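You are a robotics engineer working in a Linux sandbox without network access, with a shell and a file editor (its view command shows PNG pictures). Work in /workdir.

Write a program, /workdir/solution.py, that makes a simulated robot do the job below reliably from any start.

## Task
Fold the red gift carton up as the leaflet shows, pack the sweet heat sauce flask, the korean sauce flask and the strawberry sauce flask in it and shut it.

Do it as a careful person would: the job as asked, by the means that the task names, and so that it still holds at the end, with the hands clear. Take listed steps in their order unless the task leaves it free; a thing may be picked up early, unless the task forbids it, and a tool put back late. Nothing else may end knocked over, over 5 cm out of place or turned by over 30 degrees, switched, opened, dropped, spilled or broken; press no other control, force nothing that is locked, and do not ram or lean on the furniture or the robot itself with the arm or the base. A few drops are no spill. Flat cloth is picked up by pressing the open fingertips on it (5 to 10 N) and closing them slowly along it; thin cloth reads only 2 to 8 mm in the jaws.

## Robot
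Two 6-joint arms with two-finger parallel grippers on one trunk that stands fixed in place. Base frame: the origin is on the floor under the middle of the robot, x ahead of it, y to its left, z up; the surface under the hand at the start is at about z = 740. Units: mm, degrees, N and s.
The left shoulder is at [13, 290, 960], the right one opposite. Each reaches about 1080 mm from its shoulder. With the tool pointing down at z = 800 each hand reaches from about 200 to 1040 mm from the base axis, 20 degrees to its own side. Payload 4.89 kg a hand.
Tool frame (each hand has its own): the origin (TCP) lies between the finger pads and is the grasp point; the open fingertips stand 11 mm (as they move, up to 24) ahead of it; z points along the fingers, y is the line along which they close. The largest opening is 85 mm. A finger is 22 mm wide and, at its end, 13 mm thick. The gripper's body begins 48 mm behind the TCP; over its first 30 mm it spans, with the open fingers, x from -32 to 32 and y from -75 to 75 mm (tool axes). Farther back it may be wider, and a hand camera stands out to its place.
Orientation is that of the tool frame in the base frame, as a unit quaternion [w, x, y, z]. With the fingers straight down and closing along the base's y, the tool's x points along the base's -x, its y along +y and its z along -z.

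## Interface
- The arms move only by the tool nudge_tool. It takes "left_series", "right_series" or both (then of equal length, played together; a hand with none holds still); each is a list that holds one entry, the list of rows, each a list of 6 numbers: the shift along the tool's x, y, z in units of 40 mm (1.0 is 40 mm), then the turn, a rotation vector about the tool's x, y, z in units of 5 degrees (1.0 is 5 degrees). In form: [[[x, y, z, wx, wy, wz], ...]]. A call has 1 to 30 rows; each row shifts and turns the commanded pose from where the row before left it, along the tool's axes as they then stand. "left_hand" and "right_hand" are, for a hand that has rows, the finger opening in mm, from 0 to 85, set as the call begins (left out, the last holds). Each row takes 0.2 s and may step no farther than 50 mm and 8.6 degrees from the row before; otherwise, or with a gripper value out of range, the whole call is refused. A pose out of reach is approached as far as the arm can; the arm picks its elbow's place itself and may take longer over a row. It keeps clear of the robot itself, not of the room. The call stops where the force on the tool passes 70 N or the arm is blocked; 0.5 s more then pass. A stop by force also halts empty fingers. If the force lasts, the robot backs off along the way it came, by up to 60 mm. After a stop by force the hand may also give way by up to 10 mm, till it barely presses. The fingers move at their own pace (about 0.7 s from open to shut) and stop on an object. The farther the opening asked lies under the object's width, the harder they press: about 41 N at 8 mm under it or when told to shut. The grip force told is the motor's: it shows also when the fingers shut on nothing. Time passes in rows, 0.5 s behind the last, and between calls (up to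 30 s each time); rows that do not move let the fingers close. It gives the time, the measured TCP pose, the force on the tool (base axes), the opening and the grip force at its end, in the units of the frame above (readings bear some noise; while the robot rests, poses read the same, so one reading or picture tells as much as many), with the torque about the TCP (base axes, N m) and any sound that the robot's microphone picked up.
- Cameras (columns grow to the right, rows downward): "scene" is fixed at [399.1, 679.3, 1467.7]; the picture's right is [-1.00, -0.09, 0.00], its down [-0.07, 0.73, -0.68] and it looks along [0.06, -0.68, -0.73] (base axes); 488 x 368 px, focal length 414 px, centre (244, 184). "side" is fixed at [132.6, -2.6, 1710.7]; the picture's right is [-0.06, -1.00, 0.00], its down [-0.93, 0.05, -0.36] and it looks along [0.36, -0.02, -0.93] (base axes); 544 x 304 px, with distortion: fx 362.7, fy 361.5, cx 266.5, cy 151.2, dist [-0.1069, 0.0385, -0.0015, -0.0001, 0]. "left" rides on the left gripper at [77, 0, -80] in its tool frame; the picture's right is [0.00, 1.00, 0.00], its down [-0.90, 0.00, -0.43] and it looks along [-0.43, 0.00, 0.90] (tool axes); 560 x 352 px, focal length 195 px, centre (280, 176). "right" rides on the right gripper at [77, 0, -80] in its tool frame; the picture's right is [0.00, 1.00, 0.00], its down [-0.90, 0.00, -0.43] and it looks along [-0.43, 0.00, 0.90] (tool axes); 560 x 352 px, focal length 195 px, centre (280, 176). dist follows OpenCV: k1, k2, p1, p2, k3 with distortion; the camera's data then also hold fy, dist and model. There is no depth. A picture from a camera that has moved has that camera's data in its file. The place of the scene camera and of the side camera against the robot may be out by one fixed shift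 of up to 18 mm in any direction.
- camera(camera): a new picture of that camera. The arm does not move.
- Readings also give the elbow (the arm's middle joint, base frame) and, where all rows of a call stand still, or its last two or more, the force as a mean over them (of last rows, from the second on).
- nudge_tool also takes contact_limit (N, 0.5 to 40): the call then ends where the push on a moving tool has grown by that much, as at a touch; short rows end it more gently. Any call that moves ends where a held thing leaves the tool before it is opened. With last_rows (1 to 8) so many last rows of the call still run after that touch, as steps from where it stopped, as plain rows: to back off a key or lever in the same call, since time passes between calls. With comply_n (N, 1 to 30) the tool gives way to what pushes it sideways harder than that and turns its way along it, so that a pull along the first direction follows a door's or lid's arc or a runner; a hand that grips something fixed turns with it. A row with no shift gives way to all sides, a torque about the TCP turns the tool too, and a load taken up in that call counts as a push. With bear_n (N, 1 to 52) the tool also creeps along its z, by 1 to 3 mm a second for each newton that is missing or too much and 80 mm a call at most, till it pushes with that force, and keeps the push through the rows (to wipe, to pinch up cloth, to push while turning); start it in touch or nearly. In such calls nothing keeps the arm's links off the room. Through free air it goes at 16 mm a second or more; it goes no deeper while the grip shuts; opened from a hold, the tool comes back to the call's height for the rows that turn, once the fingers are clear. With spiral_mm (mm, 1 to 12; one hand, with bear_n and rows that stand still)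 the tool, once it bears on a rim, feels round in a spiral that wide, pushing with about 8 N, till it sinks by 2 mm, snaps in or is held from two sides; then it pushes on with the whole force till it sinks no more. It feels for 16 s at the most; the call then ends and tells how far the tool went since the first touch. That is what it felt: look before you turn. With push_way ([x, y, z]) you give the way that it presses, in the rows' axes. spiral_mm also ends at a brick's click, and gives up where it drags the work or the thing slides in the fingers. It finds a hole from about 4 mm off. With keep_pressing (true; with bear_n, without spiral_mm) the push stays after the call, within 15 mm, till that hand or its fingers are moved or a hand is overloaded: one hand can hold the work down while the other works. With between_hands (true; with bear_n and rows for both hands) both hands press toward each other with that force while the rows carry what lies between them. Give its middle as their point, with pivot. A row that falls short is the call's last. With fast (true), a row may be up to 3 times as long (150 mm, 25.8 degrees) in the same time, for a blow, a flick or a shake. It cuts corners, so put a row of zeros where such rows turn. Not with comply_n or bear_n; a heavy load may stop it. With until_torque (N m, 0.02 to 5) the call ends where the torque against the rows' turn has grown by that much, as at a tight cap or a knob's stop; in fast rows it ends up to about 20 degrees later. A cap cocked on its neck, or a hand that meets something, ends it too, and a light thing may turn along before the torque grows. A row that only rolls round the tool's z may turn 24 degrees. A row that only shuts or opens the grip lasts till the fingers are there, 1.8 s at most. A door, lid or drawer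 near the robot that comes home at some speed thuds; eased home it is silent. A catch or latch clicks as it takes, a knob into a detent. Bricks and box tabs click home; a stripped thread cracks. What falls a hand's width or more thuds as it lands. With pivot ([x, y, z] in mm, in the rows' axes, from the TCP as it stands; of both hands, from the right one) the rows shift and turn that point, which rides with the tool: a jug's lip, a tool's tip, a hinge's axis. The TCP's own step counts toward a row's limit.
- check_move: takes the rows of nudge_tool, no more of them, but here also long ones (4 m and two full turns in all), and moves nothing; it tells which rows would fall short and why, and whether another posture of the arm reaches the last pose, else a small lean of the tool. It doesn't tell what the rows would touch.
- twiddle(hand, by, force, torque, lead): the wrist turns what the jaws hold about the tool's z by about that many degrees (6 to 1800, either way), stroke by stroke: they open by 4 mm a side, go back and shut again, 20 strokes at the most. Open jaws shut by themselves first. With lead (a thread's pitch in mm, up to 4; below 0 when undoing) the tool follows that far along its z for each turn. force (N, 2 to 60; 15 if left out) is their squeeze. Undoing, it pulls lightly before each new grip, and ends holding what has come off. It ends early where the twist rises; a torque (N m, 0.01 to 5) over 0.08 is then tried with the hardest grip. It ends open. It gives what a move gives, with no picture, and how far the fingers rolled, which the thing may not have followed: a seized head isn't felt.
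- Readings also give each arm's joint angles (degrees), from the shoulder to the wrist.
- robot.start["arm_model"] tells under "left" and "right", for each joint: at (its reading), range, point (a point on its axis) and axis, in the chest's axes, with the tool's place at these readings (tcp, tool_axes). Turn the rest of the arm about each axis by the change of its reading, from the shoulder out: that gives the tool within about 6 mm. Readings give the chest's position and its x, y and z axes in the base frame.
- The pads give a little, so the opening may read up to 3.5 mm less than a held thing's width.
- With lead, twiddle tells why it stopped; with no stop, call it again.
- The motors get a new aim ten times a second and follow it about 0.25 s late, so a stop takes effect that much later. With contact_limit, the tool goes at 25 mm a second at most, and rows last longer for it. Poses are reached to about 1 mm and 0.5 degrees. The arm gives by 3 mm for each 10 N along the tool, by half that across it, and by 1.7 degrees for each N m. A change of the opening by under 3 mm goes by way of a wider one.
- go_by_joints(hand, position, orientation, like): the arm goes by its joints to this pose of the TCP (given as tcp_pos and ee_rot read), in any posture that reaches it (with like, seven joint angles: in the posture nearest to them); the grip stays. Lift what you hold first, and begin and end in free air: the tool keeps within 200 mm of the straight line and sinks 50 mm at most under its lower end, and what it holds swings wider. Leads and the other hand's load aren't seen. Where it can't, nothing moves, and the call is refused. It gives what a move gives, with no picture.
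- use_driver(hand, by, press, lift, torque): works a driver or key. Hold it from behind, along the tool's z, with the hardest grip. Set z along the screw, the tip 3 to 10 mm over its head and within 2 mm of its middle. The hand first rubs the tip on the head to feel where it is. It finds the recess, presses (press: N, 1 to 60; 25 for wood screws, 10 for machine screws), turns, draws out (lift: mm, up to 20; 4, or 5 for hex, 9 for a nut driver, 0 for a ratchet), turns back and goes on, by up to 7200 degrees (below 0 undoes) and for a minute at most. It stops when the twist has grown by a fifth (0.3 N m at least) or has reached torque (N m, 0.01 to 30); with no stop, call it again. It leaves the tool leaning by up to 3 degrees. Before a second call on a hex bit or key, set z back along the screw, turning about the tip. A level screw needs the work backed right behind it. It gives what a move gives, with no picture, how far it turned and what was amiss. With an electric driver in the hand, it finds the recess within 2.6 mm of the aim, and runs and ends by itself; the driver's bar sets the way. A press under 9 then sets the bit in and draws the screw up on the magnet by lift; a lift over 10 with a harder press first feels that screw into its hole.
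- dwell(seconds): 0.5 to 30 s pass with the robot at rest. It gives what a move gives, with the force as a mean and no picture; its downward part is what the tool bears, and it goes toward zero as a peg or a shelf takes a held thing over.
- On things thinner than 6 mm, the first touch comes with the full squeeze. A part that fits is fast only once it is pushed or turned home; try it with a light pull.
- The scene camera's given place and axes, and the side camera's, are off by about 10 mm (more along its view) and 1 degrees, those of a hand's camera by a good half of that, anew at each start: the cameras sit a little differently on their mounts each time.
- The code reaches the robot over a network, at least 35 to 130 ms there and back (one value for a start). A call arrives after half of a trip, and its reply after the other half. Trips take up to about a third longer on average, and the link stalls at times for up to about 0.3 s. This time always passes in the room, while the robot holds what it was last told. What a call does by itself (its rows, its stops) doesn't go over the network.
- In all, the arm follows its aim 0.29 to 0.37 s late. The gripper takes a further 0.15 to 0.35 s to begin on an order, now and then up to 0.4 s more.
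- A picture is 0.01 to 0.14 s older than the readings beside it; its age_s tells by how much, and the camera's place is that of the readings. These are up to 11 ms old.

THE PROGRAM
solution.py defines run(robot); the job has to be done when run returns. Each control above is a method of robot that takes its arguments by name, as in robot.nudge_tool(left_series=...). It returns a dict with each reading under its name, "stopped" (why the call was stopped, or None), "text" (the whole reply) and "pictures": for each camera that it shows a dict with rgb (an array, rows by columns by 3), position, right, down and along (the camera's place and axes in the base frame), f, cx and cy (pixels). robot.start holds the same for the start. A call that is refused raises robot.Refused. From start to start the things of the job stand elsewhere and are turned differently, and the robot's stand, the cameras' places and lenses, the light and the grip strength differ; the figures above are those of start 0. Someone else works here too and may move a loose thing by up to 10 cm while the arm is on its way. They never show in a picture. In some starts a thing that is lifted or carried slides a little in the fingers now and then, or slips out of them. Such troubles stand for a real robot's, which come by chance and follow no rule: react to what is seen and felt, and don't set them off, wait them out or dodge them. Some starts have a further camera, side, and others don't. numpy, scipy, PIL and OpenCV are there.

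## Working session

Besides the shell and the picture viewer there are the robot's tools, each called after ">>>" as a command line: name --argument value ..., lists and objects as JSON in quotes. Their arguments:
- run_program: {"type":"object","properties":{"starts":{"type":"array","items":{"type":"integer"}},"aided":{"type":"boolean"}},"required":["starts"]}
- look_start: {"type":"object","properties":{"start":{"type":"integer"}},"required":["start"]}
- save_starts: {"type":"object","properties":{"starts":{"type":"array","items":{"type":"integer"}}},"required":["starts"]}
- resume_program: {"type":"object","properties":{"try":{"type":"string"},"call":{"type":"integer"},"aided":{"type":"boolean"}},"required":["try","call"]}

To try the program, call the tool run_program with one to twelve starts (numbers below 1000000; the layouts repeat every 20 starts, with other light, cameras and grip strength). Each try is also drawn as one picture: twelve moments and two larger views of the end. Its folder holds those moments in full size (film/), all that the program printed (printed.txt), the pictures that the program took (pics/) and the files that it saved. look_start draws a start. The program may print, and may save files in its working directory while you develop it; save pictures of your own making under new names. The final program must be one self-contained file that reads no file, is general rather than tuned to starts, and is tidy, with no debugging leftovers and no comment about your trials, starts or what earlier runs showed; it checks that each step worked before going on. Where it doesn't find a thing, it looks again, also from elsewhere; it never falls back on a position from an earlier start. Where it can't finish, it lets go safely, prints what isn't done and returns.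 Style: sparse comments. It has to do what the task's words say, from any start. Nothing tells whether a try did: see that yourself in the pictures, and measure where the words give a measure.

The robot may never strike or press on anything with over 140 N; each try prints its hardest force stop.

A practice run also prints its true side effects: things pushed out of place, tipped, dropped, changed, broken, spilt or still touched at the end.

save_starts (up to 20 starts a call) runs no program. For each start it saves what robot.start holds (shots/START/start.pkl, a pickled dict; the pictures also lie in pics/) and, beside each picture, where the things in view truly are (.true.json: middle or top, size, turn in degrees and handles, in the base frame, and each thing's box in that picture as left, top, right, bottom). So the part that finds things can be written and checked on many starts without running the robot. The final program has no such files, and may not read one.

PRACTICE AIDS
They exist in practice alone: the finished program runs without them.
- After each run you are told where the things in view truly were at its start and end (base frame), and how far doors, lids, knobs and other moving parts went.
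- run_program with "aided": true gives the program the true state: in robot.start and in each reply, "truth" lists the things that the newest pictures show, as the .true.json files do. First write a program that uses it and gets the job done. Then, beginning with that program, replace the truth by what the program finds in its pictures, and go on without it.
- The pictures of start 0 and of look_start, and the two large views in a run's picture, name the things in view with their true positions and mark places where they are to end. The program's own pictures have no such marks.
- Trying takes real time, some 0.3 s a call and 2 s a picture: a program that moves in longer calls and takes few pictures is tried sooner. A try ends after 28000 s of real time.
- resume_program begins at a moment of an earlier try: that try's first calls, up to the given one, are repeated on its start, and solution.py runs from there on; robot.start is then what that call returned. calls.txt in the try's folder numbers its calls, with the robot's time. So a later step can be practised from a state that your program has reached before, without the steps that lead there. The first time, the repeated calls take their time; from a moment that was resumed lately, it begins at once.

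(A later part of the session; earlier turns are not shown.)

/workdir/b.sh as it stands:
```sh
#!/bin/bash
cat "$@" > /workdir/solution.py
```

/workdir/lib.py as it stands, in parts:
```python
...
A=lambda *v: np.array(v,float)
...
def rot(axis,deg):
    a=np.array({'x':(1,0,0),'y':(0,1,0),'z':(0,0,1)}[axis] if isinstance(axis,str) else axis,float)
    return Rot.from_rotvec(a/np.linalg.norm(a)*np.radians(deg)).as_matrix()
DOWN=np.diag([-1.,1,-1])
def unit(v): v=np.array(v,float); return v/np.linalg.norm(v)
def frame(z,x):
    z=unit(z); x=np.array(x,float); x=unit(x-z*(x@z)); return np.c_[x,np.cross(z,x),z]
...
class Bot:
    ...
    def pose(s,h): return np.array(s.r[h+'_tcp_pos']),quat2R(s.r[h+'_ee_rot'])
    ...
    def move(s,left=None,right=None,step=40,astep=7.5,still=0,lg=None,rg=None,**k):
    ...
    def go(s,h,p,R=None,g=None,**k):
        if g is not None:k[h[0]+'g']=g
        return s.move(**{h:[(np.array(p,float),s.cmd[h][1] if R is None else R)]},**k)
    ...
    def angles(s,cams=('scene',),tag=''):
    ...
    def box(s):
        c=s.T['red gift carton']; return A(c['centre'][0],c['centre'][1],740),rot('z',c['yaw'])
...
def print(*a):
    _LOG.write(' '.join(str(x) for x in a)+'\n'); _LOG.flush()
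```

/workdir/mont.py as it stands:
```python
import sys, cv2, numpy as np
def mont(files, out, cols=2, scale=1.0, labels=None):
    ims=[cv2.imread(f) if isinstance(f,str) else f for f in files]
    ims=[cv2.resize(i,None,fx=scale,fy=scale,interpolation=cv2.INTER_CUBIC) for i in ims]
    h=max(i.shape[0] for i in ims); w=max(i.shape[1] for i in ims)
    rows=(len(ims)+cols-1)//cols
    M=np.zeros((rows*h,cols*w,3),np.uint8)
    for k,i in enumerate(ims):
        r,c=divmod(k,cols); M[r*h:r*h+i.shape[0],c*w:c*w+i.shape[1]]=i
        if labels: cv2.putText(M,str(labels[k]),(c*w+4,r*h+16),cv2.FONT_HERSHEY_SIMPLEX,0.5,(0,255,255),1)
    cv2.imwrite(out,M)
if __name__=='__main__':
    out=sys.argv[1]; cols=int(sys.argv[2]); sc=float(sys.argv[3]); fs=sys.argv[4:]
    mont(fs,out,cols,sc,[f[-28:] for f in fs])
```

View /workdir/v/a.png

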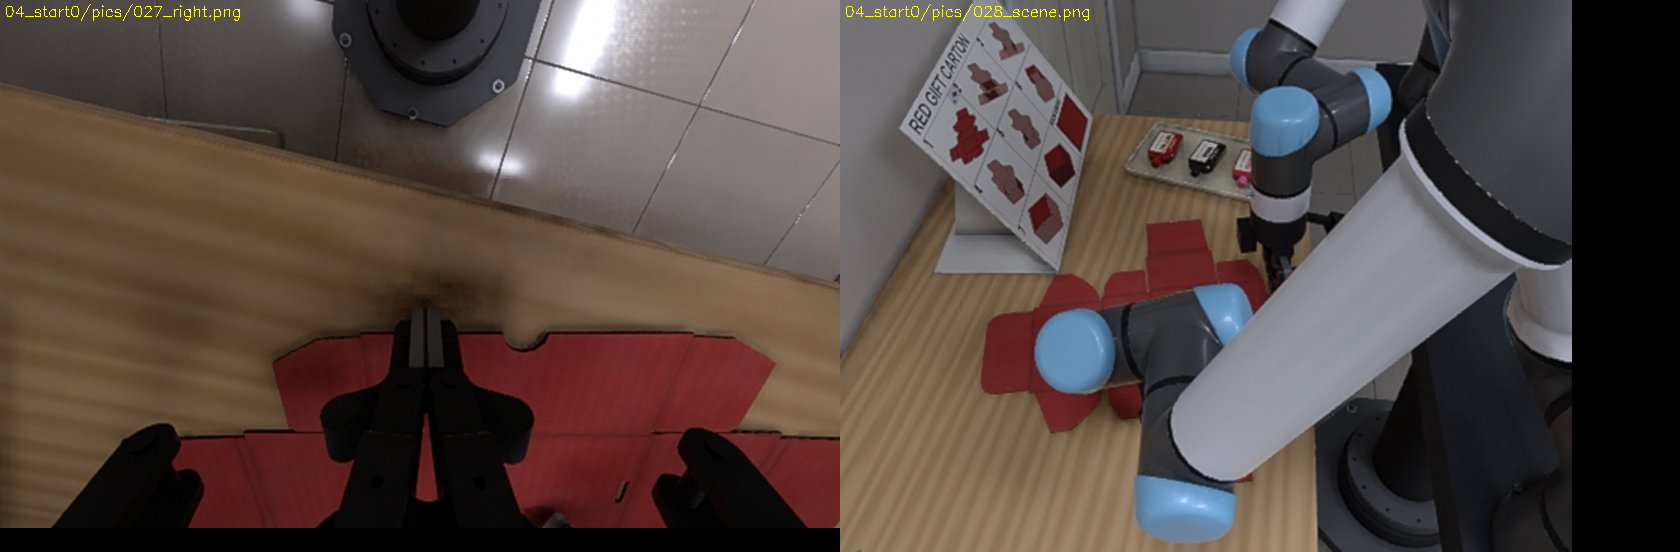

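```bash
cd /workdir; cat >> lib.py <<'E'
import time
def variant(robot):
    x=robot.start['pictures']['scene']['position']
    K=[(399.1,679.3),(296.6,630.8),(3.1,623.2),(2.6,-856.7),(134.9,-389.8),(-27.1,-854.3)]
    return int(np.argmin([np.hypot(x[0]-a,x[1]-b) for a,b in K]))
def tip(p,R,g=0): return p-R[:,2]*(10.9+np.sqrt(57.5**2-(g/2-5.7)**2)-44)
class Dev(Bot):
    def __init__(s,robot):
        super().__init__(robot); s.O,s.C=s.box()
    def W(s,*v): return s.O+s.C@A(*v)
    def show(s,t,h):
        F=s.r.pop(h+'_mean force',s.r[h+'_force'])
        print(t,h[0],'cmd',s.C.T@(s.cmd[h][0]-s.O),'meas',s.C.T@(s.pose(h)[0]-s.O),'F',s.C.T@np.array(F),s.r['time'])
    def fine(s,h,p,R=None,**k):
        R=s.cmd[h][1] if R is None else R
        s.cmd[h]=s.pose(h); return s.go(h,p,R,**k)
    def pw(s,h,*v): return [float(x) for x in s.cmd[h][1].T@s.C@unit(v)]
    def by(s,h,*d,**k): return s.go(h,s.cmd[h][0]+s.C@A(*d),**k)
E
cat > e3.py <<'E'
def run(robot):
    v=variant(robot); b=Dev(robot); W=b.W; C=b.C; show=b.show
    print('variant',v,time.time())
    if v==5:
        RR=frame((0,1,0),(0,0,1))
        b.move(left=[(A(450,200,1000),DOWN)],right=[(A(450,-100,1000),RR)],rg=0)
        cam=A(450,-100,1000)+RR@A(77,0,-80); al=RR@A(-.43,0,.9)
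        RR=frame((0,np.cos(.44),np.sin(.44)),(0,0,1))
        b.go('right',A(450,0,1050)-RR@A(77,0,-80),RR)
        for g,a in((0,0),(0,90),(85,90),(40,90),(85,180)):
            b.go('left',A(450,200,970),rot('z',a)@DOWN,g=g,still=3); b.cam('right')
        b.go('right',A(450,100,975)-RR@A(77,0,-80),RR)
        for g,a in((0,180),(0,90),(60,90)):
            b.go('left',A(450,200,970),rot('z',a)@DOWN,g=g,still=3); b.cam('right')
        print(time.time())
        return
    RL=C@rot('y',-35)@rot('x',-20)@frame((0,0,-1),(-1,0,0))
    F=(4,10,4,10,6)[v]
    if v in(2,3):
        RR=C@rot('x',3)@frame((0,0,-1),(1,0,0)); g=85; off=RR@A(0,-42.6,0) if (RR@A(0,1,0))@C[:,1]>0 else RR@A(0,42.6,0)
    else:
        RR=C@rot('x',-3 if v<2 else -15)@frame((0,0,-1),(0,-1,0)); g=0; off=RR@A(-11,0,0)
    T=lambda *p:tip(W(*p),RR,g)-off
    b.move(left=[(tip(W(-30,20,80),RL),RL),(tip(W(-30,20,15),RL),RL)],right=[(T(50,-130,120),RR),(T(50,-130,20),RR)],lg=0,rg=g)
    r=b.go('left',b.cmd['left'][0],still=8,bear_n=30,keep_pressing=True,push_way=b.pw('left',0,0,-1)); show('bear','left')
    b.fine('right',T(50,-129,6)); show('fine','right')
    r=b.go('right',T(50,-129,-5),contact_limit=3,step=1.5); show('touch','right')
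    b.by('right',0,0,-0.5,still=2); show('zero','right')
    b.by('right',0,0,0,still=6,bear_n=F,push_way=b.pw('right',0,1,0)); show('bear','right')
    for d in((0,0,2),(0,0,3),(0,.5,5),(0,2,10)):
        b.by('right',*d,still=2,step=.5 if d[2]<5 else 1,bear_n=F,push_way=b.pw('right',0,1,0)); show('lift','right')
        b.angles(('right',))
    print(time.time())
E
./b.sh lib.py e3.py
```

```text
(no output)
```

>>> run_program --starts '[0,20,40,60,80,100]' --aided true

```text
start 0: the program ran to its end; ended at 24 s after 14 calls; force stops 0; side effects: gift box is still touched; picture: runs/006_start0/film.png
truly, at the start (base frame, mm): red gift carton middle [472.0, 132.0, 741.0], turned -77.0 degrees; sweet heat sauce flask middle [569.0, -274.0, 752.0], turned 79.0 degrees; red gift carton inside top [476.0, 133.0, 743.0], turned -77.0 degrees; korean sauce flask middle [490.0, -254.0, 752.0], turned 72.0 degrees; strawberry sauce flask middle [410.0, -234.0, 752.0], turned 78.0 degrees; gift carton leaflet middle [803.0, -158.0, 873.0], turned -85.0 degrees; red gift carton right back ear middle [578.0, 52.0, 741.0], turned to 0.0 degrees (shut 90.0, open 0.0); red gift carton back wall middle [557.0, 152.0, 741.0], turned to -0.0 degrees (shut 90.0, open 0.0); red gift carton right outer wall middle [499.0, 16.0, 741.0], turned to 0.0 degrees (shut 90.0, open 0.0); red gift carton right lid wing middle [661.0, 76.0, 741.0], turned to 0.0 degrees (shut 90.0, open 0.0); red gift carton lid middle [640.0, 171.0, 741.0], turned to -0.0 degrees (shut 90.0, open 0.0); cream flask tray middle [489.0, -257.0, 747.0], turned 76.0 degrees; red gift carton right wall top middle [507.0, -21.0, 741.0], turned to -0.0 degrees (shut 90.0, open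 0.0); red gift carton left back ear middle [532.0, 252.0, 741.0], turned to 0.0 degrees (shut 90.0, open 0.0); red gift carton right inner wall middle [516.0, -58.0, 741.0], turned to -0.0 degrees (shut 90.0, open 0.0); red gift carton right front ear middle [412.0, 13.0, 741.0], turned to -0.0 degrees (shut 90.0, open 0.0)
truly, at the end (base frame, mm): red gift carton middle [473.0, 132.0, 741.0], turned -77.0 degrees; sweet heat sauce flask middle [569.0, -274.0, 752.0], turned 79.0 degrees; red gift carton inside top [477.0, 133.0, 743.0], turned -77.0 degrees; korean sauce flask middle [490.0, -254.0, 752.0], turned 72.0 degrees; strawberry sauce flask middle [410.0, -234.0, 752.0], turned 78.0 degrees; red gift carton front wall middle [388.0, 112.0, 742.0], turned to 0.1 degrees (shut 90.0, open 0.0); red gift carton back wall middle [558.0, 153.0, 741.0], turned to 0.0 degrees (shut 90.0, open 0.0); red gift carton right front ear middle [413.0, 13.0, 742.0], turned to -0.0 degrees (shut 90.0, open 0.0); red gift carton left outer wall middle [445.0, 248.0, 742.0], turned to 0.0 degrees (shut 90.0, open 0.0); red gift carton left back ear middle [532.0, 252.0, 742.0], turned to 0.0 degrees (shut 90.0, open 0.0); red gift carton left wall top middle [436.0, 286.0, 742.0], turned to -0.0 degrees (shut 90.0, open 0.0); red gift carton left front ear middle [366.0, 212.0, 742.0], turned to 0.0 degrees (shut 90.0, open 0.0); red gift carton right outer wall middle [500.0, 17.0, 742.0], turned to 0.0 degrees (shut 90.0, open 0.0); red gift carton lid middle [641.0, 172.0, 742.0], turned to -0.0 degrees (shut 90.0, open 0.0); red gift carton left lid wing middle [617.0, 268.0, 742.0], turned to 0.0 degrees (shut 90.0, open 0.0); red gift carton right back ear middle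 [580.0, 52.0, 742.0], turned to 0.0 degrees (shut 90.0, open 0.0)
truly, parts that move: red gift carton right back ear turns from 90 (shut) to 0 (open) degrees: 0 at the start, 0 to 0 on the way, 0 at the end; red gift carton back wall turns from 90 (shut) to 0 (open) degrees: -0 at the start, -0 to -0 on the way, 0 at the end; red gift carton right outer wall turns from 90 (shut) to 0 (open) degrees: 0 at the start, 0 to 0 on the way, 0 at the end; red gift carton right lid wing turns from 90 (shut) to 0 (open) degrees: 0 at the start, 0 to 0 on the way, 0 at the end; red gift carton lid turns from 90 (shut) to 0 (open) degrees: -0 at the start, -0 to -0 on the way, -0 at the end; red gift carton right wall top turns from 90 (shut) to 0 (open) degrees: -0 at the start, -0 to -0 on the way, -0 at the end; red gift carton left back ear turns from 90 (shut) to 0 (open) degrees: 0 at the start, 0 to 0 on the way, 0 at the end; red gift carton right inner wall turns from 90 (shut) to 0 (open) degrees: -0 at the start, -0 to -0 on the way, -0 at the end

start 20: the program ran to its end; ended at 24 s after 14 calls; force stops 0; side effects: gift box is still touched; gift box front is still touched; picture: runs/006_start20/film.png
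truly, at the start (base frame, mm): red gift carton middle [472.0, 133.0, 741.0], turned -77.0 degrees; sweet heat sauce flask middle [569.0, -274.0, 752.0], turned 79.0 degrees; red gift carton inside top [475.0, 133.0, 743.0], turned -77.0 degrees; korean sauce flask middle [490.0, -254.0, 752.0], turned 72.0 degrees; strawberry sauce flask middle [410.0, -233.0, 752.0], turned 78.0 degrees; gift carton leaflet middle [803.0, -158.0, 873.0], turned -85.0 degrees; red gift carton lid middle [640.0, 172.0, 741.0], turned to -0.0 degrees (shut 90.0, open 0.0); red gift carton right lid wing middle [661.0, 76.0, 741.0], turned to 0.0 degrees (shut 90.0, open 0.0); red gift carton back wall middle [556.0, 152.0, 741.0], turned to -0.0 degrees (shut 90.0, open 0.0); red gift carton tuck flap middle [719.0, 190.0, 741.0], turned to -0.0 degrees (shut 90.0, open 0.0); red gift carton right back ear middle [578.0, 52.0, 741.0], turned to 0.0 degrees (shut 90.0, open 0.0); red gift carton left lid wing middle [617.0, 267.0, 741.0], turned to 0.0 degrees (shut 90.0, open 0.0); red gift carton left back ear middle [532.0, 252.0, 741.0], turned to 0.0 degrees (shut 90.0, open 0.0); cream flask tray middle [489.0, -256.0, 747.0], turned 76.0 degrees; red gift carton right outer wall middle [499.0, 17.0, 741.0], turned to 0.0 degrees (shut 90.0, open 0.0); red gift carton right wall top middle [507.0, -21.0, 741.0], turned to -0.0 degrees (shut 90.0, open 0.0)
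truly, at the end (base frame, mm): red gift carton middle [475.0, 133.0, 741.0], turned -76.0 degrees; sweet heat sauce flask middle [569.0, -274.0, 752.0], turned 79.0 degrees; red gift carton inside top [479.0, 134.0, 743.0], turned -76.0 degrees; korean sauce flask middle [490.0, -254.0, 752.0], turned 72.0 degrees; strawberry sauce flask middle [410.0, -233.0, 752.0], turned 78.0 degrees; red gift carton front wall middle [392.0, 112.0, 750.0], turned to 13.8 degrees (shut 90.0, open 0.0); red gift carton back wall middle [560.0, 155.0, 741.0], turned to 0.0 degrees (shut 90.0, open 0.0); red gift carton right front ear middle [419.0, 13.0, 750.0], turned to -0.0 degrees (shut 90.0, open 0.0); red gift carton left outer wall middle [446.0, 248.0, 741.0], turned to 0.0 degrees (shut 90.0, open 0.0); red gift carton left back ear middle [533.0, 254.0, 741.0], turned to 0.0 degrees (shut 90.0, open 0.0); red gift carton left wall top middle [436.0, 286.0, 742.0], turned to -0.0 degrees (shut 90.0, open 0.0); red gift carton left front ear middle [368.0, 212.0, 750.0], turned to 0.0 degrees (shut 90.0, open 0.0); red gift carton lid middle [642.0, 176.0, 742.0], turned to -0.0 degrees (shut 90.0, open 0.0); red gift carton right outer wall middle [505.0, 18.0, 742.0], turned to 0.0 degrees (shut 90.0, open 0.0); red gift carton left lid wing middle [617.0, 271.0, 742.0], turned to 0.0 degrees (shut 90.0, open 0.0); red gift carton left inner wall middle [427.0, 323.0, 742.0], turned to -0.0 degrees (shut 90.0, open 0.0)
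truly, parts that move: red gift carton lid turns from 90 (shut) to 0 (open) degrees: -0 at the start, -0 to -0 on the way, -0 at the end; red gift carton right lid wing turns from 90 (shut) to 0 (open) degrees: 0 at the start, 0 to 0 on the way, 0 at the end; red gift carton back wall turns from 90 (shut) to 0 (open) degrees: -0 at the start, -0 to -0 on the way, 0 at the end; red gift carton tuck flap turns from 90 (shut) to 0 (open) degrees: -0 at the start, -0 to -0 on the way, -0 at the end; red gift carton right back ear turns from 90 (shut) to 0 (open) degrees: 0 at the start, 0 to 0 on the way, 0 at the end; red gift carton left lid wing turns from 90 (shut) to 0 (open) degrees: 0 at the start, 0 to 0 on the way, 0 at the end; red gift carton left back ear turns from 90 (shut) to 0 (open) degrees: 0 at the start, 0 to 0 on the way, 0 at the end; red gift carton right outer wall turns from 90 (shut) to 0 (open) degrees: 0 at the start, 0 to 0 on the way, 0 at the end

start 40: the program ran to its end; ended at 23 s after 14 calls; force stops 0; side effects: gift box is still touched; picture: runs/006_start40/film.png
truly, at the start (base frame, mm): red gift carton middle [472.0, 132.0, 741.0], turned -77.0 degrees; sweet heat sauce flask middle [569.0, -274.0, 752.0], turned 79.0 degrees; red gift carton inside top [476.0, 133.0, 743.0], turned -77.0 degrees; korean sauce flask middle [490.0, -254.0, 752.0], turned 72.0 degrees; strawberry sauce flask middle [410.0, -234.0, 752.0], turned 78.0 degrees; cream flask tray middle [489.0, -257.0, 747.0], turned 76.0 degrees; red gift carton back wall middle [557.0, 152.0, 741.0], turned to -0.0 degrees (shut 90.0, open 0.0); red gift carton left back ear middle [532.0, 252.0, 741.0], turned to 0.0 degrees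 (shut 90.0, open 0.0); red gift carton lid middle [640.0, 171.0, 741.0], turned to -0.0 degrees (shut 90.0, open 0.0); red gift carton right back ear middle [578.0, 52.0, 741.0], turned to 0.0 degrees (shut 90.0, open 0.0); red gift carton left outer wall middle [445.0, 248.0, 741.0], turned to 0.0 degrees (shut 90.0, open 0.0); red gift carton left lid wing middle [617.0, 267.0, 741.0], turned to 0.0 degrees (shut 90.0, open 0.0); red gift carton right outer wall middle [499.0, 16.0, 741.0], turned to 0.0 degrees (shut 90.0, open 0.0); red gift carton right lid wing middle [661.0, 76.0, 741.0], turned to 0.0 degrees (shut 90.0, open 0.0); red gift carton front wall middle [387.0, 113.0, 741.0], turned to -0.0 degrees (shut 90.0, open 0.0); red gift carton left wall top middle [436.0, 286.0, 741.0], turned to -0.0 degrees (shut 90.0, open 0.0)
truly, at the end (base frame, mm): red gift carton middle [472.0, 132.0, 741.0], turned -77.0 degrees; sweet heat sauce flask middle [569.0, -274.0, 752.0], turned 79.0 degrees; red gift carton inside top [476.0, 133.0, 743.0], turned -77.0 degrees; korean sauce flask middle [490.0, -254.0, 752.0], turned 72.0 degrees; strawberry sauce flask middle [410.0, -234.0, 752.0], turned 78.0 degrees; red gift carton right front ear middle [412.0, 13.0, 742.0], turned to -0.0 degrees (shut 90.0, open 0.0); red gift carton front wall middle [387.0, 113.0, 742.0], turned to 0.0 degrees (shut 90.0, open 0.0); red gift carton back wall middle [557.0, 152.0, 741.0], turned to 0.0 degrees (shut 90.0, open 0.0); red gift carton left outer wall middle [445.0, 248.0, 742.0], turned to 0.0 degrees (shut 90.0, open 0.0); red gift carton right outer wall middle [499.0, 16.0, 742.0], turned to 0.0 degrees (shut 90.0, open 0.0); red gift carton left back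 ear middle [532.0, 252.0, 742.0], turned to 0.0 degrees (shut 90.0, open 0.0); red gift carton right wall top middle [508.0, -21.0, 742.0], turned to -0.0 degrees (shut 90.0, open 0.0); red gift carton left wall top middle [436.0, 286.0, 742.0], turned to -0.0 degrees (shut 90.0, open 0.0); red gift carton left front ear middle [365.0, 213.0, 742.0], turned to 0.0 degrees (shut 90.0, open 0.0); red gift carton right back ear middle [578.0, 52.0, 742.0], turned to 0.0 degrees (shut 90.0, open 0.0); red gift carton lid middle [640.0, 171.0, 742.0], turned to -0.0 degrees (shut 90.0, open 0.0)
truly, parts that move: red gift carton back wall turns from 90 (shut) to 0 (open) degrees: -0 at the start, -0 to -0 on the way, 0 at the end; red gift carton left back ear turns from 90 (shut) to 0 (open) degrees: 0 at the start, 0 to 0 on the way, 0 at the end; red gift carton lid turns from 90 (shut) to 0 (open) degrees: -0 at the start, -0 to -0 on the way, -0 at the end; red gift carton right back ear turns from 90 (shut) to 0 (open) degrees: 0 at the start, 0 to 0 on the way, 0 at the end; red gift carton left outer wall turns from 90 (shut) to 0 (open) degrees: 0 at the start, 0 to 0 on the way, 0 at the end; red gift carton left lid wing turns from 90 (shut) to 0 (open) degrees: 0 at the start, 0 to 0 on the way, 0 at the end; red gift carton right outer wall turns from 90 (shut) to 0 (open) degrees: 0 at the start, 0 to 0 on the way, 0 at the end; red gift carton right lid wing turns from 90 (shut) to 0 (open) degrees: 0 at the start, 0 to 0 on the way, 0 at the end

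start 60: the program ran to its end; ended at 24 s after 14 calls; force stops 0; side effects: gift box is still touched; gift box front is still touched; picture: runs/006_start60/film.png
truly, at the start (base frame, mm): red gift carton middle [472.0, 133.0, 741.0], turned -77.0 degrees; sweet heat sauce flask middle [569.0, -274.0, 752.0], turned 79.0 degrees; red gift carton inside top [475.0, 133.0, 743.0], turned -77.0 degrees; korean sauce flask middle [490.0, -254.0, 752.0], turned 72.0 degrees; strawberry sauce flask middle [410.0, -233.0, 752.0], turned 78.0 degrees; red gift carton tuck flap middle [719.0, 190.0, 741.0], turned to -0.0 degrees (shut 90.0, open 0.0); red gift carton lid middle [640.0, 172.0, 741.0], turned to -0.0 degrees (shut 90.0, open 0.0); red gift carton left lid wing middle [617.0, 267.0, 741.0], turned to 0.0 degrees (shut 90.0, open 0.0); red gift carton right lid wing middle [661.0, 76.0, 741.0], turned to 0.0 degrees (shut 90.0, open 0.0); red gift carton back wall middle [556.0, 152.0, 741.0], turned to -0.0 degrees (shut 90.0, open 0.0); red gift carton left back ear middle [532.0, 252.0, 741.0], turned to 0.0 degrees (shut 90.0, open 0.0); red gift carton right back ear middle [578.0, 52.0, 741.0], turned to 0.0 degrees (shut 90.0, open 0.0); gift carton leaflet middle [803.0, -158.0, 873.0], turned -85.0 degrees; red gift carton left outer wall middle [445.0, 248.0, 741.0], turned to 0.0 degrees (shut 90.0, open 0.0); cream flask tray middle [489.0, -256.0, 747.0], turned 76.0 degrees; red gift carton right outer wall middle [499.0, 17.0, 741.0], turned to 0.0 degrees (shut 90.0, open 0.0)
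truly, at the end (base frame, mm): red gift carton middle [475.0, 133.0, 741.0], turned -76.0 degrees; sweet heat sauce flask middle [569.0, -274.0, 752.0], turned 79.0 degrees; red gift carton inside top [479.0, 134.0, 743.0], turned -76.0 degrees; korean sauce flask middle [490.0, -254.0, 752.0], turned 72.0 degrees; strawberry sauce flask middle [410.0, -233.0, 752.0], turned 78.0 degrees; red gift carton front wall middle [392.0, 112.0, 750.0], turned to 14.5 degrees (shut 90.0, open 0.0); red gift carton right front ear middle [418.0, 13.0, 750.0], turned to 0.0 degrees (shut 90.0, open 0.0); red gift carton back wall middle [560.0, 155.0, 741.0], turned to 0.0 degrees (shut 90.0, open 0.0); red gift carton left outer wall middle [446.0, 249.0, 741.0], turned to 0.0 degrees (shut 90.0, open 0.0); red gift carton left back ear middle [533.0, 254.0, 741.0], turned to 0.1 degrees (shut 90.0, open 0.0); red gift carton right outer wall middle [504.0, 18.0, 742.0], turned to 0.2 degrees (shut 90.0, open 0.0); red gift carton left wall top middle [436.0, 286.0, 742.0], turned to -0.0 degrees (shut 90.0, open 0.0); red gift carton left front ear middle [368.0, 212.0, 750.0], turned to 0.0 degrees (shut 90.0, open 0.0); red gift carton right wall top middle [514.0, -20.0, 742.0], turned to -0.0 degrees (shut 90.0, open 0.0); red gift carton lid middle [642.0, 175.0, 742.0], turned to -0.0 degrees (shut 90.0, open 0.0); red gift carton left lid wing middle [617.0, 270.0, 742.0], turned to 0.0 degrees (shut 90.0, open 0.0)
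truly, parts that move: red gift carton tuck flap turns from 90 (shut) to 0 (open) degrees: -0 at the start, -0 to -0 on the way, -0 at the end; red gift carton lid turns from 90 (shut) to 0 (open) degrees: -0 at the start, -0 to -0 on the way, -0 at the end; red gift carton left lid wing turns from 90 (shut) to 0 (open) degrees: 0 at the start, 0 to 0 on the way, 0 at the end; red gift carton right lid wing turns from 90 (shut) to 0 (open) degrees: 0 at the start, 0 to 0 on the way, 0 at the end; red gift carton back wall turns from 90 (shut) to 0 (open) degrees: -0 at the start, -0 to -0 on the way, 0 at the end; red gift carton left back ear turns from 90 (shut) to 0 (open) degrees: 0 at the start, 0 to 0.1 on the way, 0.1 at the end; red gift carton right back ear turns from 90 (shut) to 0 (open) degrees: 0 at the start, 0 to 0 on the way, 0 at the end; red gift carton left outer wall turns from 90 (shut) to 0 (open) degrees: 0 at the start, 0 to 0 on the way, 0 at the end

start 80: the program ran to its end; ended at 23 s after 14 calls; force stops 0; side effects: gift box is still touched; picture: runs/006_start80/film.png
truly, at the start (base frame, mm): red gift carton middle [472.0, 132.0, 741.0], turned -77.0 degrees; sweet heat sauce flask middle [569.0, -274.0, 752.0], turned 79.0 degrees; red gift carton inside top [476.0, 133.0, 743.0], turned -77.0 degrees; korean sauce flask middle [490.0, -254.0, 752.0], turned 72.0 degrees; strawberry sauce flask middle [410.0, -234.0, 752.0], turned 78.0 degrees; red gift carton left lid wing middle [617.0, 267.0, 741.0], turned to 0.0 degrees (shut 90.0, open 0.0); red gift carton tuck flap middle [719.0, 190.0, 741.0], turned to -0.0 degrees (shut 90.0, open 0.0); red gift carton lid middle [640.0, 171.0, 741.0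], turned to -0.0 degrees (shut 90.0, open 0.0); red gift carton left back ear middle [532.0, 252.0, 741.0], turned to 0.0 degrees (shut 90.0, open 0.0); red gift carton back wall middle [557.0, 152.0, 741.0], turned to -0.0 degrees (shut 90.0, open 0.0); cream flask tray middle [489.0, -257.0, 747.0], turned 76.0 degrees; gift carton leaflet middle [803.0, -158.0, 873.0], turned -85.0 degrees; red gift carton right lid wing middle [661.0, 76.0, 741.0], turned to 0.0 degrees (shut 90.0, open 0.0); red gift carton right back ear middle [578.0, 52.0, 741.0], turned to 0.0 degrees (shut 90.0, open 0.0); red gift carton left outer wall middle [445.0, 248.0, 741.0], turned to 0.0 degrees (shut 90.0, open 0.0); red gift carton left wall top middle [436.0, 286.0, 741.0], turned to -0.0 degrees (shut 90.0, open 0.0)
truly, at the end (base frame, mm): red gift carton middle [473.0, 132.0, 741.0], turned -76.0 degrees; sweet heat sauce flask middle [569.0, -274.0, 752.0], turned 79.0 degrees; red gift carton inside top [477.0, 133.0, 743.0], turned -76.0 degrees; korean sauce flask middle [490.0, -254.0, 752.0], turned 72.0 degrees; strawberry sauce flask middle [410.0, -234.0, 752.0], turned 78.0 degrees; red gift carton front wall middle [389.0, 112.0, 742.0], turned to 1.0 degrees (shut 90.0, open 0.0); red gift carton right front ear middle [415.0, 12.0, 742.0], turned to -0.0 degrees (shut 90.0, open 0.0); red gift carton back wall middle [558.0, 153.0, 741.0], turned to 0.0 degrees (shut 90.0, open 0.0); red gift carton left outer wall middle [445.0, 248.0, 742.0], turned to 0.0 degrees (shut 90.0, open 0.0); red gift carton left back ear middle [532.0, 252.0, 741.0], turned to 0.1 degrees (shut 90.0, open 0.0); red gift carton left wall top middle [436.0, 286.0, 742.0], turned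 to -0.0 degrees (shut 90.0, open 0.0); red gift carton right outer wall middle [502.0, 17.0, 742.0], turned to 0.0 degrees (shut 90.0, open 0.0); red gift carton left front ear middle [366.0, 212.0, 742.0], turned to 0.0 degrees (shut 90.0, open 0.0); red gift carton right wall top middle [511.0, -21.0, 742.0], turned to -0.0 degrees (shut 90.0, open 0.0); red gift carton lid middle [641.0, 173.0, 742.0], turned to -0.0 degrees (shut 90.0, open 0.0); red gift carton left lid wing middle [617.0, 268.0, 742.0], turned to 0.0 degrees (shut 90.0, open 0.0)
truly, parts that move: red gift carton left lid wing turns from 90 (shut) to 0 (open) degrees: 0 at the start, 0 to 0 on the way, 0 at the end; red gift carton tuck flap turns from 90 (shut) to 0 (open) degrees: -0 at the start, -0 to -0 on the way, -0 at the end; red gift carton lid turns from 90 (shut) to 0 (open) degrees: -0 at the start, -0 to -0 on the way, -0 at the end; red gift carton left back ear turns from 90 (shut) to 0 (open) degrees: 0 at the start, 0 to 0.1 on the way, 0.1 at the end; red gift carton back wall turns from 90 (shut) to 0 (open) degrees: -0 at the start, -0 to -0 on the way, 0 at the end; red gift carton right lid wing turns from 90 (shut) to 0 (open) degrees: 0 at the start, 0 to 0 on the way, 0 at the end; red gift carton right back ear turns from 90 (shut) to 0 (open) degrees: 0 at the start, 0 to 0 on the way, 0 at the end; red gift carton left outer wall turns from 90 (shut) to 0 (open) degrees: 0 at the start, 0 to 0 on the way, 0 at the end

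start 100: the program ran to its end; ended at 30 s after 19 calls; force stops 0; side effects: none; picture: runs/006_start100/film.png
truly, at the start (base frame, mm): red gift carton middle [472.0, 132.0, 741.0], turned -77.0 degrees; sweet heat sauce flask middle [569.0, -274.0, 752.0], turned 79.0 degrees; red gift carton inside top [476.0, 133.0, 743.0], turned -77.0 degrees; korean sauce flask middle [490.0, -254.0, 752.0], turned 72.0 degrees; strawberry sauce flask middle [410.0, -234.0, 752.0], turned 78.0 degrees; red gift carton lid middle [640.0, 171.0, 741.0], turned to -0.0 degrees (shut 90.0, open 0.0); red gift carton right lid wing middle [661.0, 76.0, 741.0], turned to 0.0 degrees (shut 90.0, open 0.0); red gift carton back wall middle [557.0, 152.0, 741.0], turned to -0.0 degrees (shut 90.0, open 0.0); red gift carton right back ear middle [578.0, 52.0, 741.0], turned to 0.0 degrees (shut 90.0, open 0.0); red gift carton tuck flap middle [719.0, 190.0, 741.0], turned to -0.0 degrees (shut 90.0, open 0.0); red gift carton left lid wing middle [617.0, 267.0, 741.0], turned to 0.0 degrees (shut 90.0, open 0.0); red gift carton left back ear middle [532.0, 252.0, 741.0], turned to 0.0 degrees (shut 90.0, open 0.0); cream flask tray middle [489.0, -257.0, 747.0], turned 76.0 degrees; red gift carton right outer wall middle [499.0, 16.0, 741.0], turned to 0.0 degrees (shut 90.0, open 0.0); red gift carton right wall top middle [507.0, -21.0, 741.0], turned to -0.0 degrees (shut 90.0, open 0.0); red gift carton left outer wall middle [445.0, 248.0, 741.0], turned to 0.0 degrees (shut 90.0, open 0.0)
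truly, at the end (base frame, mm): red gift carton middle [472.0, 132.0, 741.0], turned -77.0 degrees; sweet heat sauce flask middle [569.0, -274.0, 752.0], turned 79.0 degrees; red gift carton inside top [476.0, 133.0, 743.0], turned -77.0 degrees; korean sauce flask middle [490.0, -254.0, 752.0], turned 72.0 degrees; strawberry sauce flask middle [410.0, -234.0, 752.0], turned 78.0 degrees; red gift carton left outer wall middle [445.0, 248.0, 741.0], turned to 0.0 degrees (shut 90.0, open 0.0); red gift carton left wall top middle [436.0, 286.0, 741.0], turned to -0.0 degrees (shut 90.0, open 0.0); red gift carton left front ear middle [365.0, 213.0, 741.0], turned to -0.0 degrees (shut 90.0, open 0.0); red gift carton left back ear middle [532.0, 252.0, 741.0], turned to 0.0 degrees (shut 90.0, open 0.0); red gift carton front wall middle [387.0, 113.0, 741.0], turned to -0.0 degrees (shut 90.0, open 0.0); red gift carton back wall middle [557.0, 152.0, 741.0], turned to -0.0 degrees (shut 90.0, open 0.0); red gift carton left inner wall middle [427.0, 323.0, 741.0], turned to -0.0 degrees (shut 90.0, open 0.0); red gift carton right front ear middle [412.0, 13.0, 741.0], turned to -0.0 degrees (shut 90.0, open 0.0); red gift carton right outer wall middle [499.0, 16.0, 741.0], turned to 0.0 degrees (shut 90.0, open 0.0); red gift carton left lid wing middle [617.0, 267.0, 741.0], turned to 0.0 degrees (shut 90.0, open 0.0); red gift carton right wall top middle [507.0, -21.0, 741.0], turned to -0.0 degrees (shut 90.0, open 0.0)
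truly, parts that move: red gift carton lid turns from 90 (shut) to 0 (open) degrees: -0 at the start, -0 to -0 on the way, -0 at the end; red gift carton right lid wing turns from 90 (shut) to 0 (open) degrees: 0 at the start, 0 to 0 on the way, 0 at the end; red gift carton back wall turns from 90 (shut) to 0 (open) degrees: -0 at the start, -0 to -0 on the way, -0 at the end; red gift carton right back ear turns from 90 (shut) to 0 (open) degrees: 0 at the start, 0 to 0 on the way, 0 at the end; red gift carton tuck flap turns from 90 (shut) to 0 (open) degrees: -0 at the start, -0 to -0 on the way, -0 at the end; red gift carton left lid wing turns from 90 (shut) to 0 (open) degrees: 0 at the start, 0 to 0 on the way, 0 at the end; red gift carton left back ear turns from 90 (shut) to 0 (open) degrees: 0 at the start, 0 to 0 on the way, 0 at the end; red gift carton right outer wall turns from 90 (shut) to 0 (open) degrees: 0 at the start, 0 to 0 on the way, 0 at the end
```

```bash
cd /workdir; cat > logs.sh <<'E'
#!/bin/bash
for d in $(ls -d /workdir/runs/* | sort | tail -${1:-1}); do echo "== $d"; cut -c1-${2:-220} $d/log.txt | sed 's/stopped in row \([0-9]*\) (\([a-z]*\) hand): the force on the tool changed by as much.*/touch row \1 \2/'; done
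E
chmod +x logs.sh; ./logs.sh 6
```

```text
== /workdir/runs/006_start0
variant 0 1797843790.8151143
bear l cmd [-42.   27.9  27.5] meas [-42.   27.9  27.5] F [-0.8 -5.3 23.2] 6.3
fine r cmd [  50.  -138.7   30.7] meas [  49.8 -140.8   30.6] F [ 0.   0.1 -0.4] 7.3
  STOP touch row 7 right
touch r cmd [  49.4 -139.1   24.4] meas [  49.4 -139.1   24.4] F [-0.1  0.1  0.1] 9.3
zero r cmd [  49.4 -139.1   23.9] meas [  49.3 -139.3   24.4] F [0.  0.8 2. ] 10.7
bear r cmd [  49.2 -136.5   24.3] meas [  49.2 -136.5   24.3] F [ 0.1 -1.6  3.4] 12.9
lift r cmd [  49.4 -132.    25.5] meas [  49.4 -132.    25.5] F [ 0.1 -1.3  0.3] 14.8
ANG  14.8 [472.0, 132.0, 741.0] -77.0 0 {}
lift r cmd [  49.6 -131.2   27.8] meas [  49.6 -131.2   27.8] F [ 1.2 -4.5 -0. ] 17.4
ANG  17.4 [472.0, 132.0, 741.0] -77.0 0 {'fw': 1.9}
lift r cmd [  49.3 -130.7   33. ] meas [  49.3 -130.7   33. ] F [-0.3 -3.1 -0.9] 19.8
ANG  19.8 [473.0, 132.0, 741.0] -77.0 0 {'fw': 5.5}
lift r cmd [  49.5 -119.1   43.3] meas [  49.5 -119.1   43.3] F [ 0.  -0.1 -0.1] 23.4
ANG  23.4 [473.0, 132.0, 741.0] -77.0 0 {}
1797843851.0085044
== /workdir/runs/006_start100
variant 5 1797843790.106072
1797843841.2717
== /workdir/runs/006_start20
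variant 1 1797843790.0683491
bear l cmd [-43.4  28.3  27.2] meas [-43.4  28.3  27.2] F [-0.6 -5.7 23.7] 6.8
fine r cmd [  50.  -138.7   30.7] meas [  49.4 -138.8   29.9] F [ 0.  0. -0.] 7.7
  STOP touch row 7 right
touch r cmd [  50.2 -141.2   24.4] meas [  50.2 -141.2   24.4] F [-0.6  0.6  0.7] 9.7
zero r cmd [  50.2 -141.2   23.9] meas [  50.2 -141.4   24.4] F [-0.1  0.9  1.8] 11.0
bear r cmd [  50.3 -132.4   24.5] meas [  50.3 -132.4   24.5] F [ 0.3 -2.3  3.2] 13.2
lift r cmd [  51.3 -130.1   24.7] meas [  51.3 -130.1   24.7] F [ 2.2 -7.3  0.2] 15.1
ANG  15.1 [473.0, 133.0, 741.0] -76.0 0 {}
lift r cmd [  51.8 -129.1   27.3] meas [  51.8 -129.1   27.3] F [ 3.8 -8.8 -0.1] 17.6
ANG  17.6 [474.0, 133.0, 741.0] -76.0 0 {'fw': 2.3}
lift r cmd [  52.3 -127.7   31.7] meas [  52.3 -127.7   31.7] F [ 3.5 -9.5 -0.6] 20.0
ANG  20.0 [475.0, 133.0, 741.0] -76.0 0 {'fw': 5.9}
lift r cmd [  52.2 -124.7   41.7] meas [  52.2 -124.7   41.7] F [ 2.8 -8.8 -0.9] 23.4
ANG  23.4 [475.0, 133.0, 741.0] -76.0 0 {'fw': 13.8}
1797843851.8796954
== /workdir/runs/006_start40
variant 2 1797843832.4800694
bear l cmd [-41.5  27.2  27.2] meas [-41.5  27.2  27.2] F [-1.  -5.4 23.6] 6.7
fine r cmd [ 50.  -87.   19.3] meas [ 49.8 -86.8  19.6] F [-0.1 -0.  -0.1] 7.7
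  STOP touch row 7 right
touch r cmd [ 50.5 -86.2  13.4] meas [ 50.5 -86.2  13.4] F [-0.9 -0.4  1.5] 9.6
zero r cmd [ 50.5 -86.2  12.9] meas [ 51.3 -86.4  13.2] F [-0.7  0.2  1.7] 10.9
bear r cmd [ 50.9 -83.2  13. ] meas [ 50.9 -83.2  13. ] F [ 0.3 -1.1  2.5] 13.1
lift r cmd [ 50.9 -78.8  15.7] meas [ 50.9 -78.8  15.7] F [ 0.  -1.5  1.9] 15.0
ANG  15.0 [472.0, 132.0, 741.0] -77.0 0 {}
lift r cmd [ 51.2 -72.1  17.7] meas [ 51.2 -72.1  17.7] F [-0.1 -0.2  0.1] 17.4
ANG  17.4 [472.0, 132.0, 741.0] -77.0 0 {}
lift r cmd [ 51.5 -62.7  22.5] meas [ 51.5 -62.7  22.5] F [ 0.   0.1 -0. ] 19.8
ANG  19.8 [472.0, 132.0, 741.0] -77.0 0 {}
lift r cmd [ 50.7 -45.1  32.5] meas [ 50.7 -45.1  32.5] F [ 0.4 -0.   0.1] 23.2
ANG  23.2 [472.0, 132.0, 741.0] -77.0 0 {}
1797843883.6813183
== /workdir/runs/006_start60
variant 3 1797843790.3800364
bear l cmd [-42.9  28.5  27.3] meas [-42.9  28.5  27.3] F [-0.5 -5.2 23.7] 6.8
fine r cmd [ 50.  -87.   19.3] meas [ 51.  -86.5  18.8] F [ 0.1  0.  -0.2] 7.7
  STOP touch row 7 right
touch r cmd [ 50.2 -86.8  13.6] meas [ 50.2 -86.8  13.6] F [-0.2 -0.9  0.4] 9.7
zero r cmd [ 50.2 -86.8  13.1] meas [ 50.1 -86.2  13.3] F [ 0.1 -0.6  1.3] 11.0
bear r cmd [ 50.9 -79.   13.1] meas [ 50.9 -79.   13.1] F [ 0.7 -4.3  2.2] 13.2
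lift r cmd [ 51.5 -77.5  13.8] meas [ 51.5 -77.5  13.8] F [ 3.5 -8.6 -0.1] 15.2
ANG  15.2 [474.0, 133.0, 741.0] -76.0 0 {'fw': 0.8}
lift r cmd [ 51.7 -76.6  16. ] meas [ 51.7 -76.6  16. ] F [ 4.  -9.3 -0.2] 17.6
ANG  17.6 [474.0, 133.0, 741.0] -76.0 0 {'fw': 2.5}
lift r cmd [ 52.  -75.9  20.7] meas [ 52.  -75.9  20.7] F [ 4.3 -9.8 -0.1] 20.1
ANG  20.1 [475.0, 133.0, 741.0] -76.0 0 {'fw': 6.1}
lift r cmd [ 51.1 -73.2  31.2] meas [ 51.1 -73.2  31.2] F [ 3.1 -8.9 -0.9] 23.6
ANG  23.6 [475.0, 133.0, 741.0] -76.0 0 {'fw': 14.5}
1797843847.9876587
== /workdir/runs/006_start80
variant 4 1797843834.0345063
bear l cmd [-44.9  29.7  27.2] meas [-44.9  29.7  27.2] F [-0.5 -5.1 24. ] 6.2
fine r cmd [  50.  -133.4   32.1] meas [  50.5 -132.4   32.2] F [-0.2 -0.2 -0. ] 7.1
  STOP touch row 7 right
touch r cmd [  50.5 -130.2   25.9] meas [  50.5 -130.2   25.9] F [-0.2 -0.7 -0.3] 9.1
zero r cmd [  50.5 -130.2   25.4] meas [  50.2 -129.6   25.8] F [1.1 0.  2. ] 10.4
bear r cmd [  50.2 -127.6   26. ] meas [  50.2 -127.6   26. ] F [-0.5 -4.6  3.8] 12.5
lift r cmd [  50.8 -126.6   25.8] meas [  50.8 -126.6   25.8] F [ 0.9 -4.6  0.2] 14.4
ANG  14.4 [472.0, 132.0, 741.0] -77.0 0 {}
lift r cmd [  50.4 -125.6   28.4] meas [  50.4 -125.6   28.4] F [ 0.8 -5.3  0.1] 16.9
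ANG  16.9 [473.0, 132.0, 741.0] -76.0 0 {'fw': 1.2}
lift r cmd [  50.  -119.2   34.7] meas [  50.  -119.2   34.7] F [ 0.2  0.  -0. ] 19.3
ANG  19.3 [473.0, 132.0, 741.0] -76.0 0 {'fw': 1.0}
lift r cmd [ 50.2 -93.6  44.5] meas [ 50.2 -93.6  44.5] F [0.  0.2 0. ] 22.7
ANG  22.7 [473.0, 132.0, 741.0] -76.0 0 {'fw': 1.0}
1797843888.865721
```

```bash
cd /workdir; python3 - <<'E'
import cv2,glob,numpy as np,json
from mont import mont
fs=sorted(glob.glob('runs/006_start100/pics/0*_right.png'))[1:]
ims=[np.clip((cv2.imread(f)/255.)**0.55*255,0,255).astype(np.uint8)[:,120:440] for f in fs]
mont(ims,'v/a.png',4,1.5)
for f in fs[:1]+fs[-1:]: print(open(f.replace('png','json')).read())
E
```

```text
{"position": [451.7, -24.5, 1051.1], "right": [1.0, 0.0029, 0.0036], "down": [0.0037, -0.0477, -0.9988], "along": [-0.0026, 0.9988, -0.0477], "f": 194.6, "cx": 280.0, "cy": 176.0, "age_s": 0.032}
{"position": [451.1, -17.9, 1043.3], "right": [0.9999, 0.011, 0.0089], "down": [0.0092, -0.0408, -0.9991], "along": [-0.0107, 0.9991, -0.0409], "f": 194.6, "cx": 280.0, "cy": 176.0, "age_s": 0.039}
```

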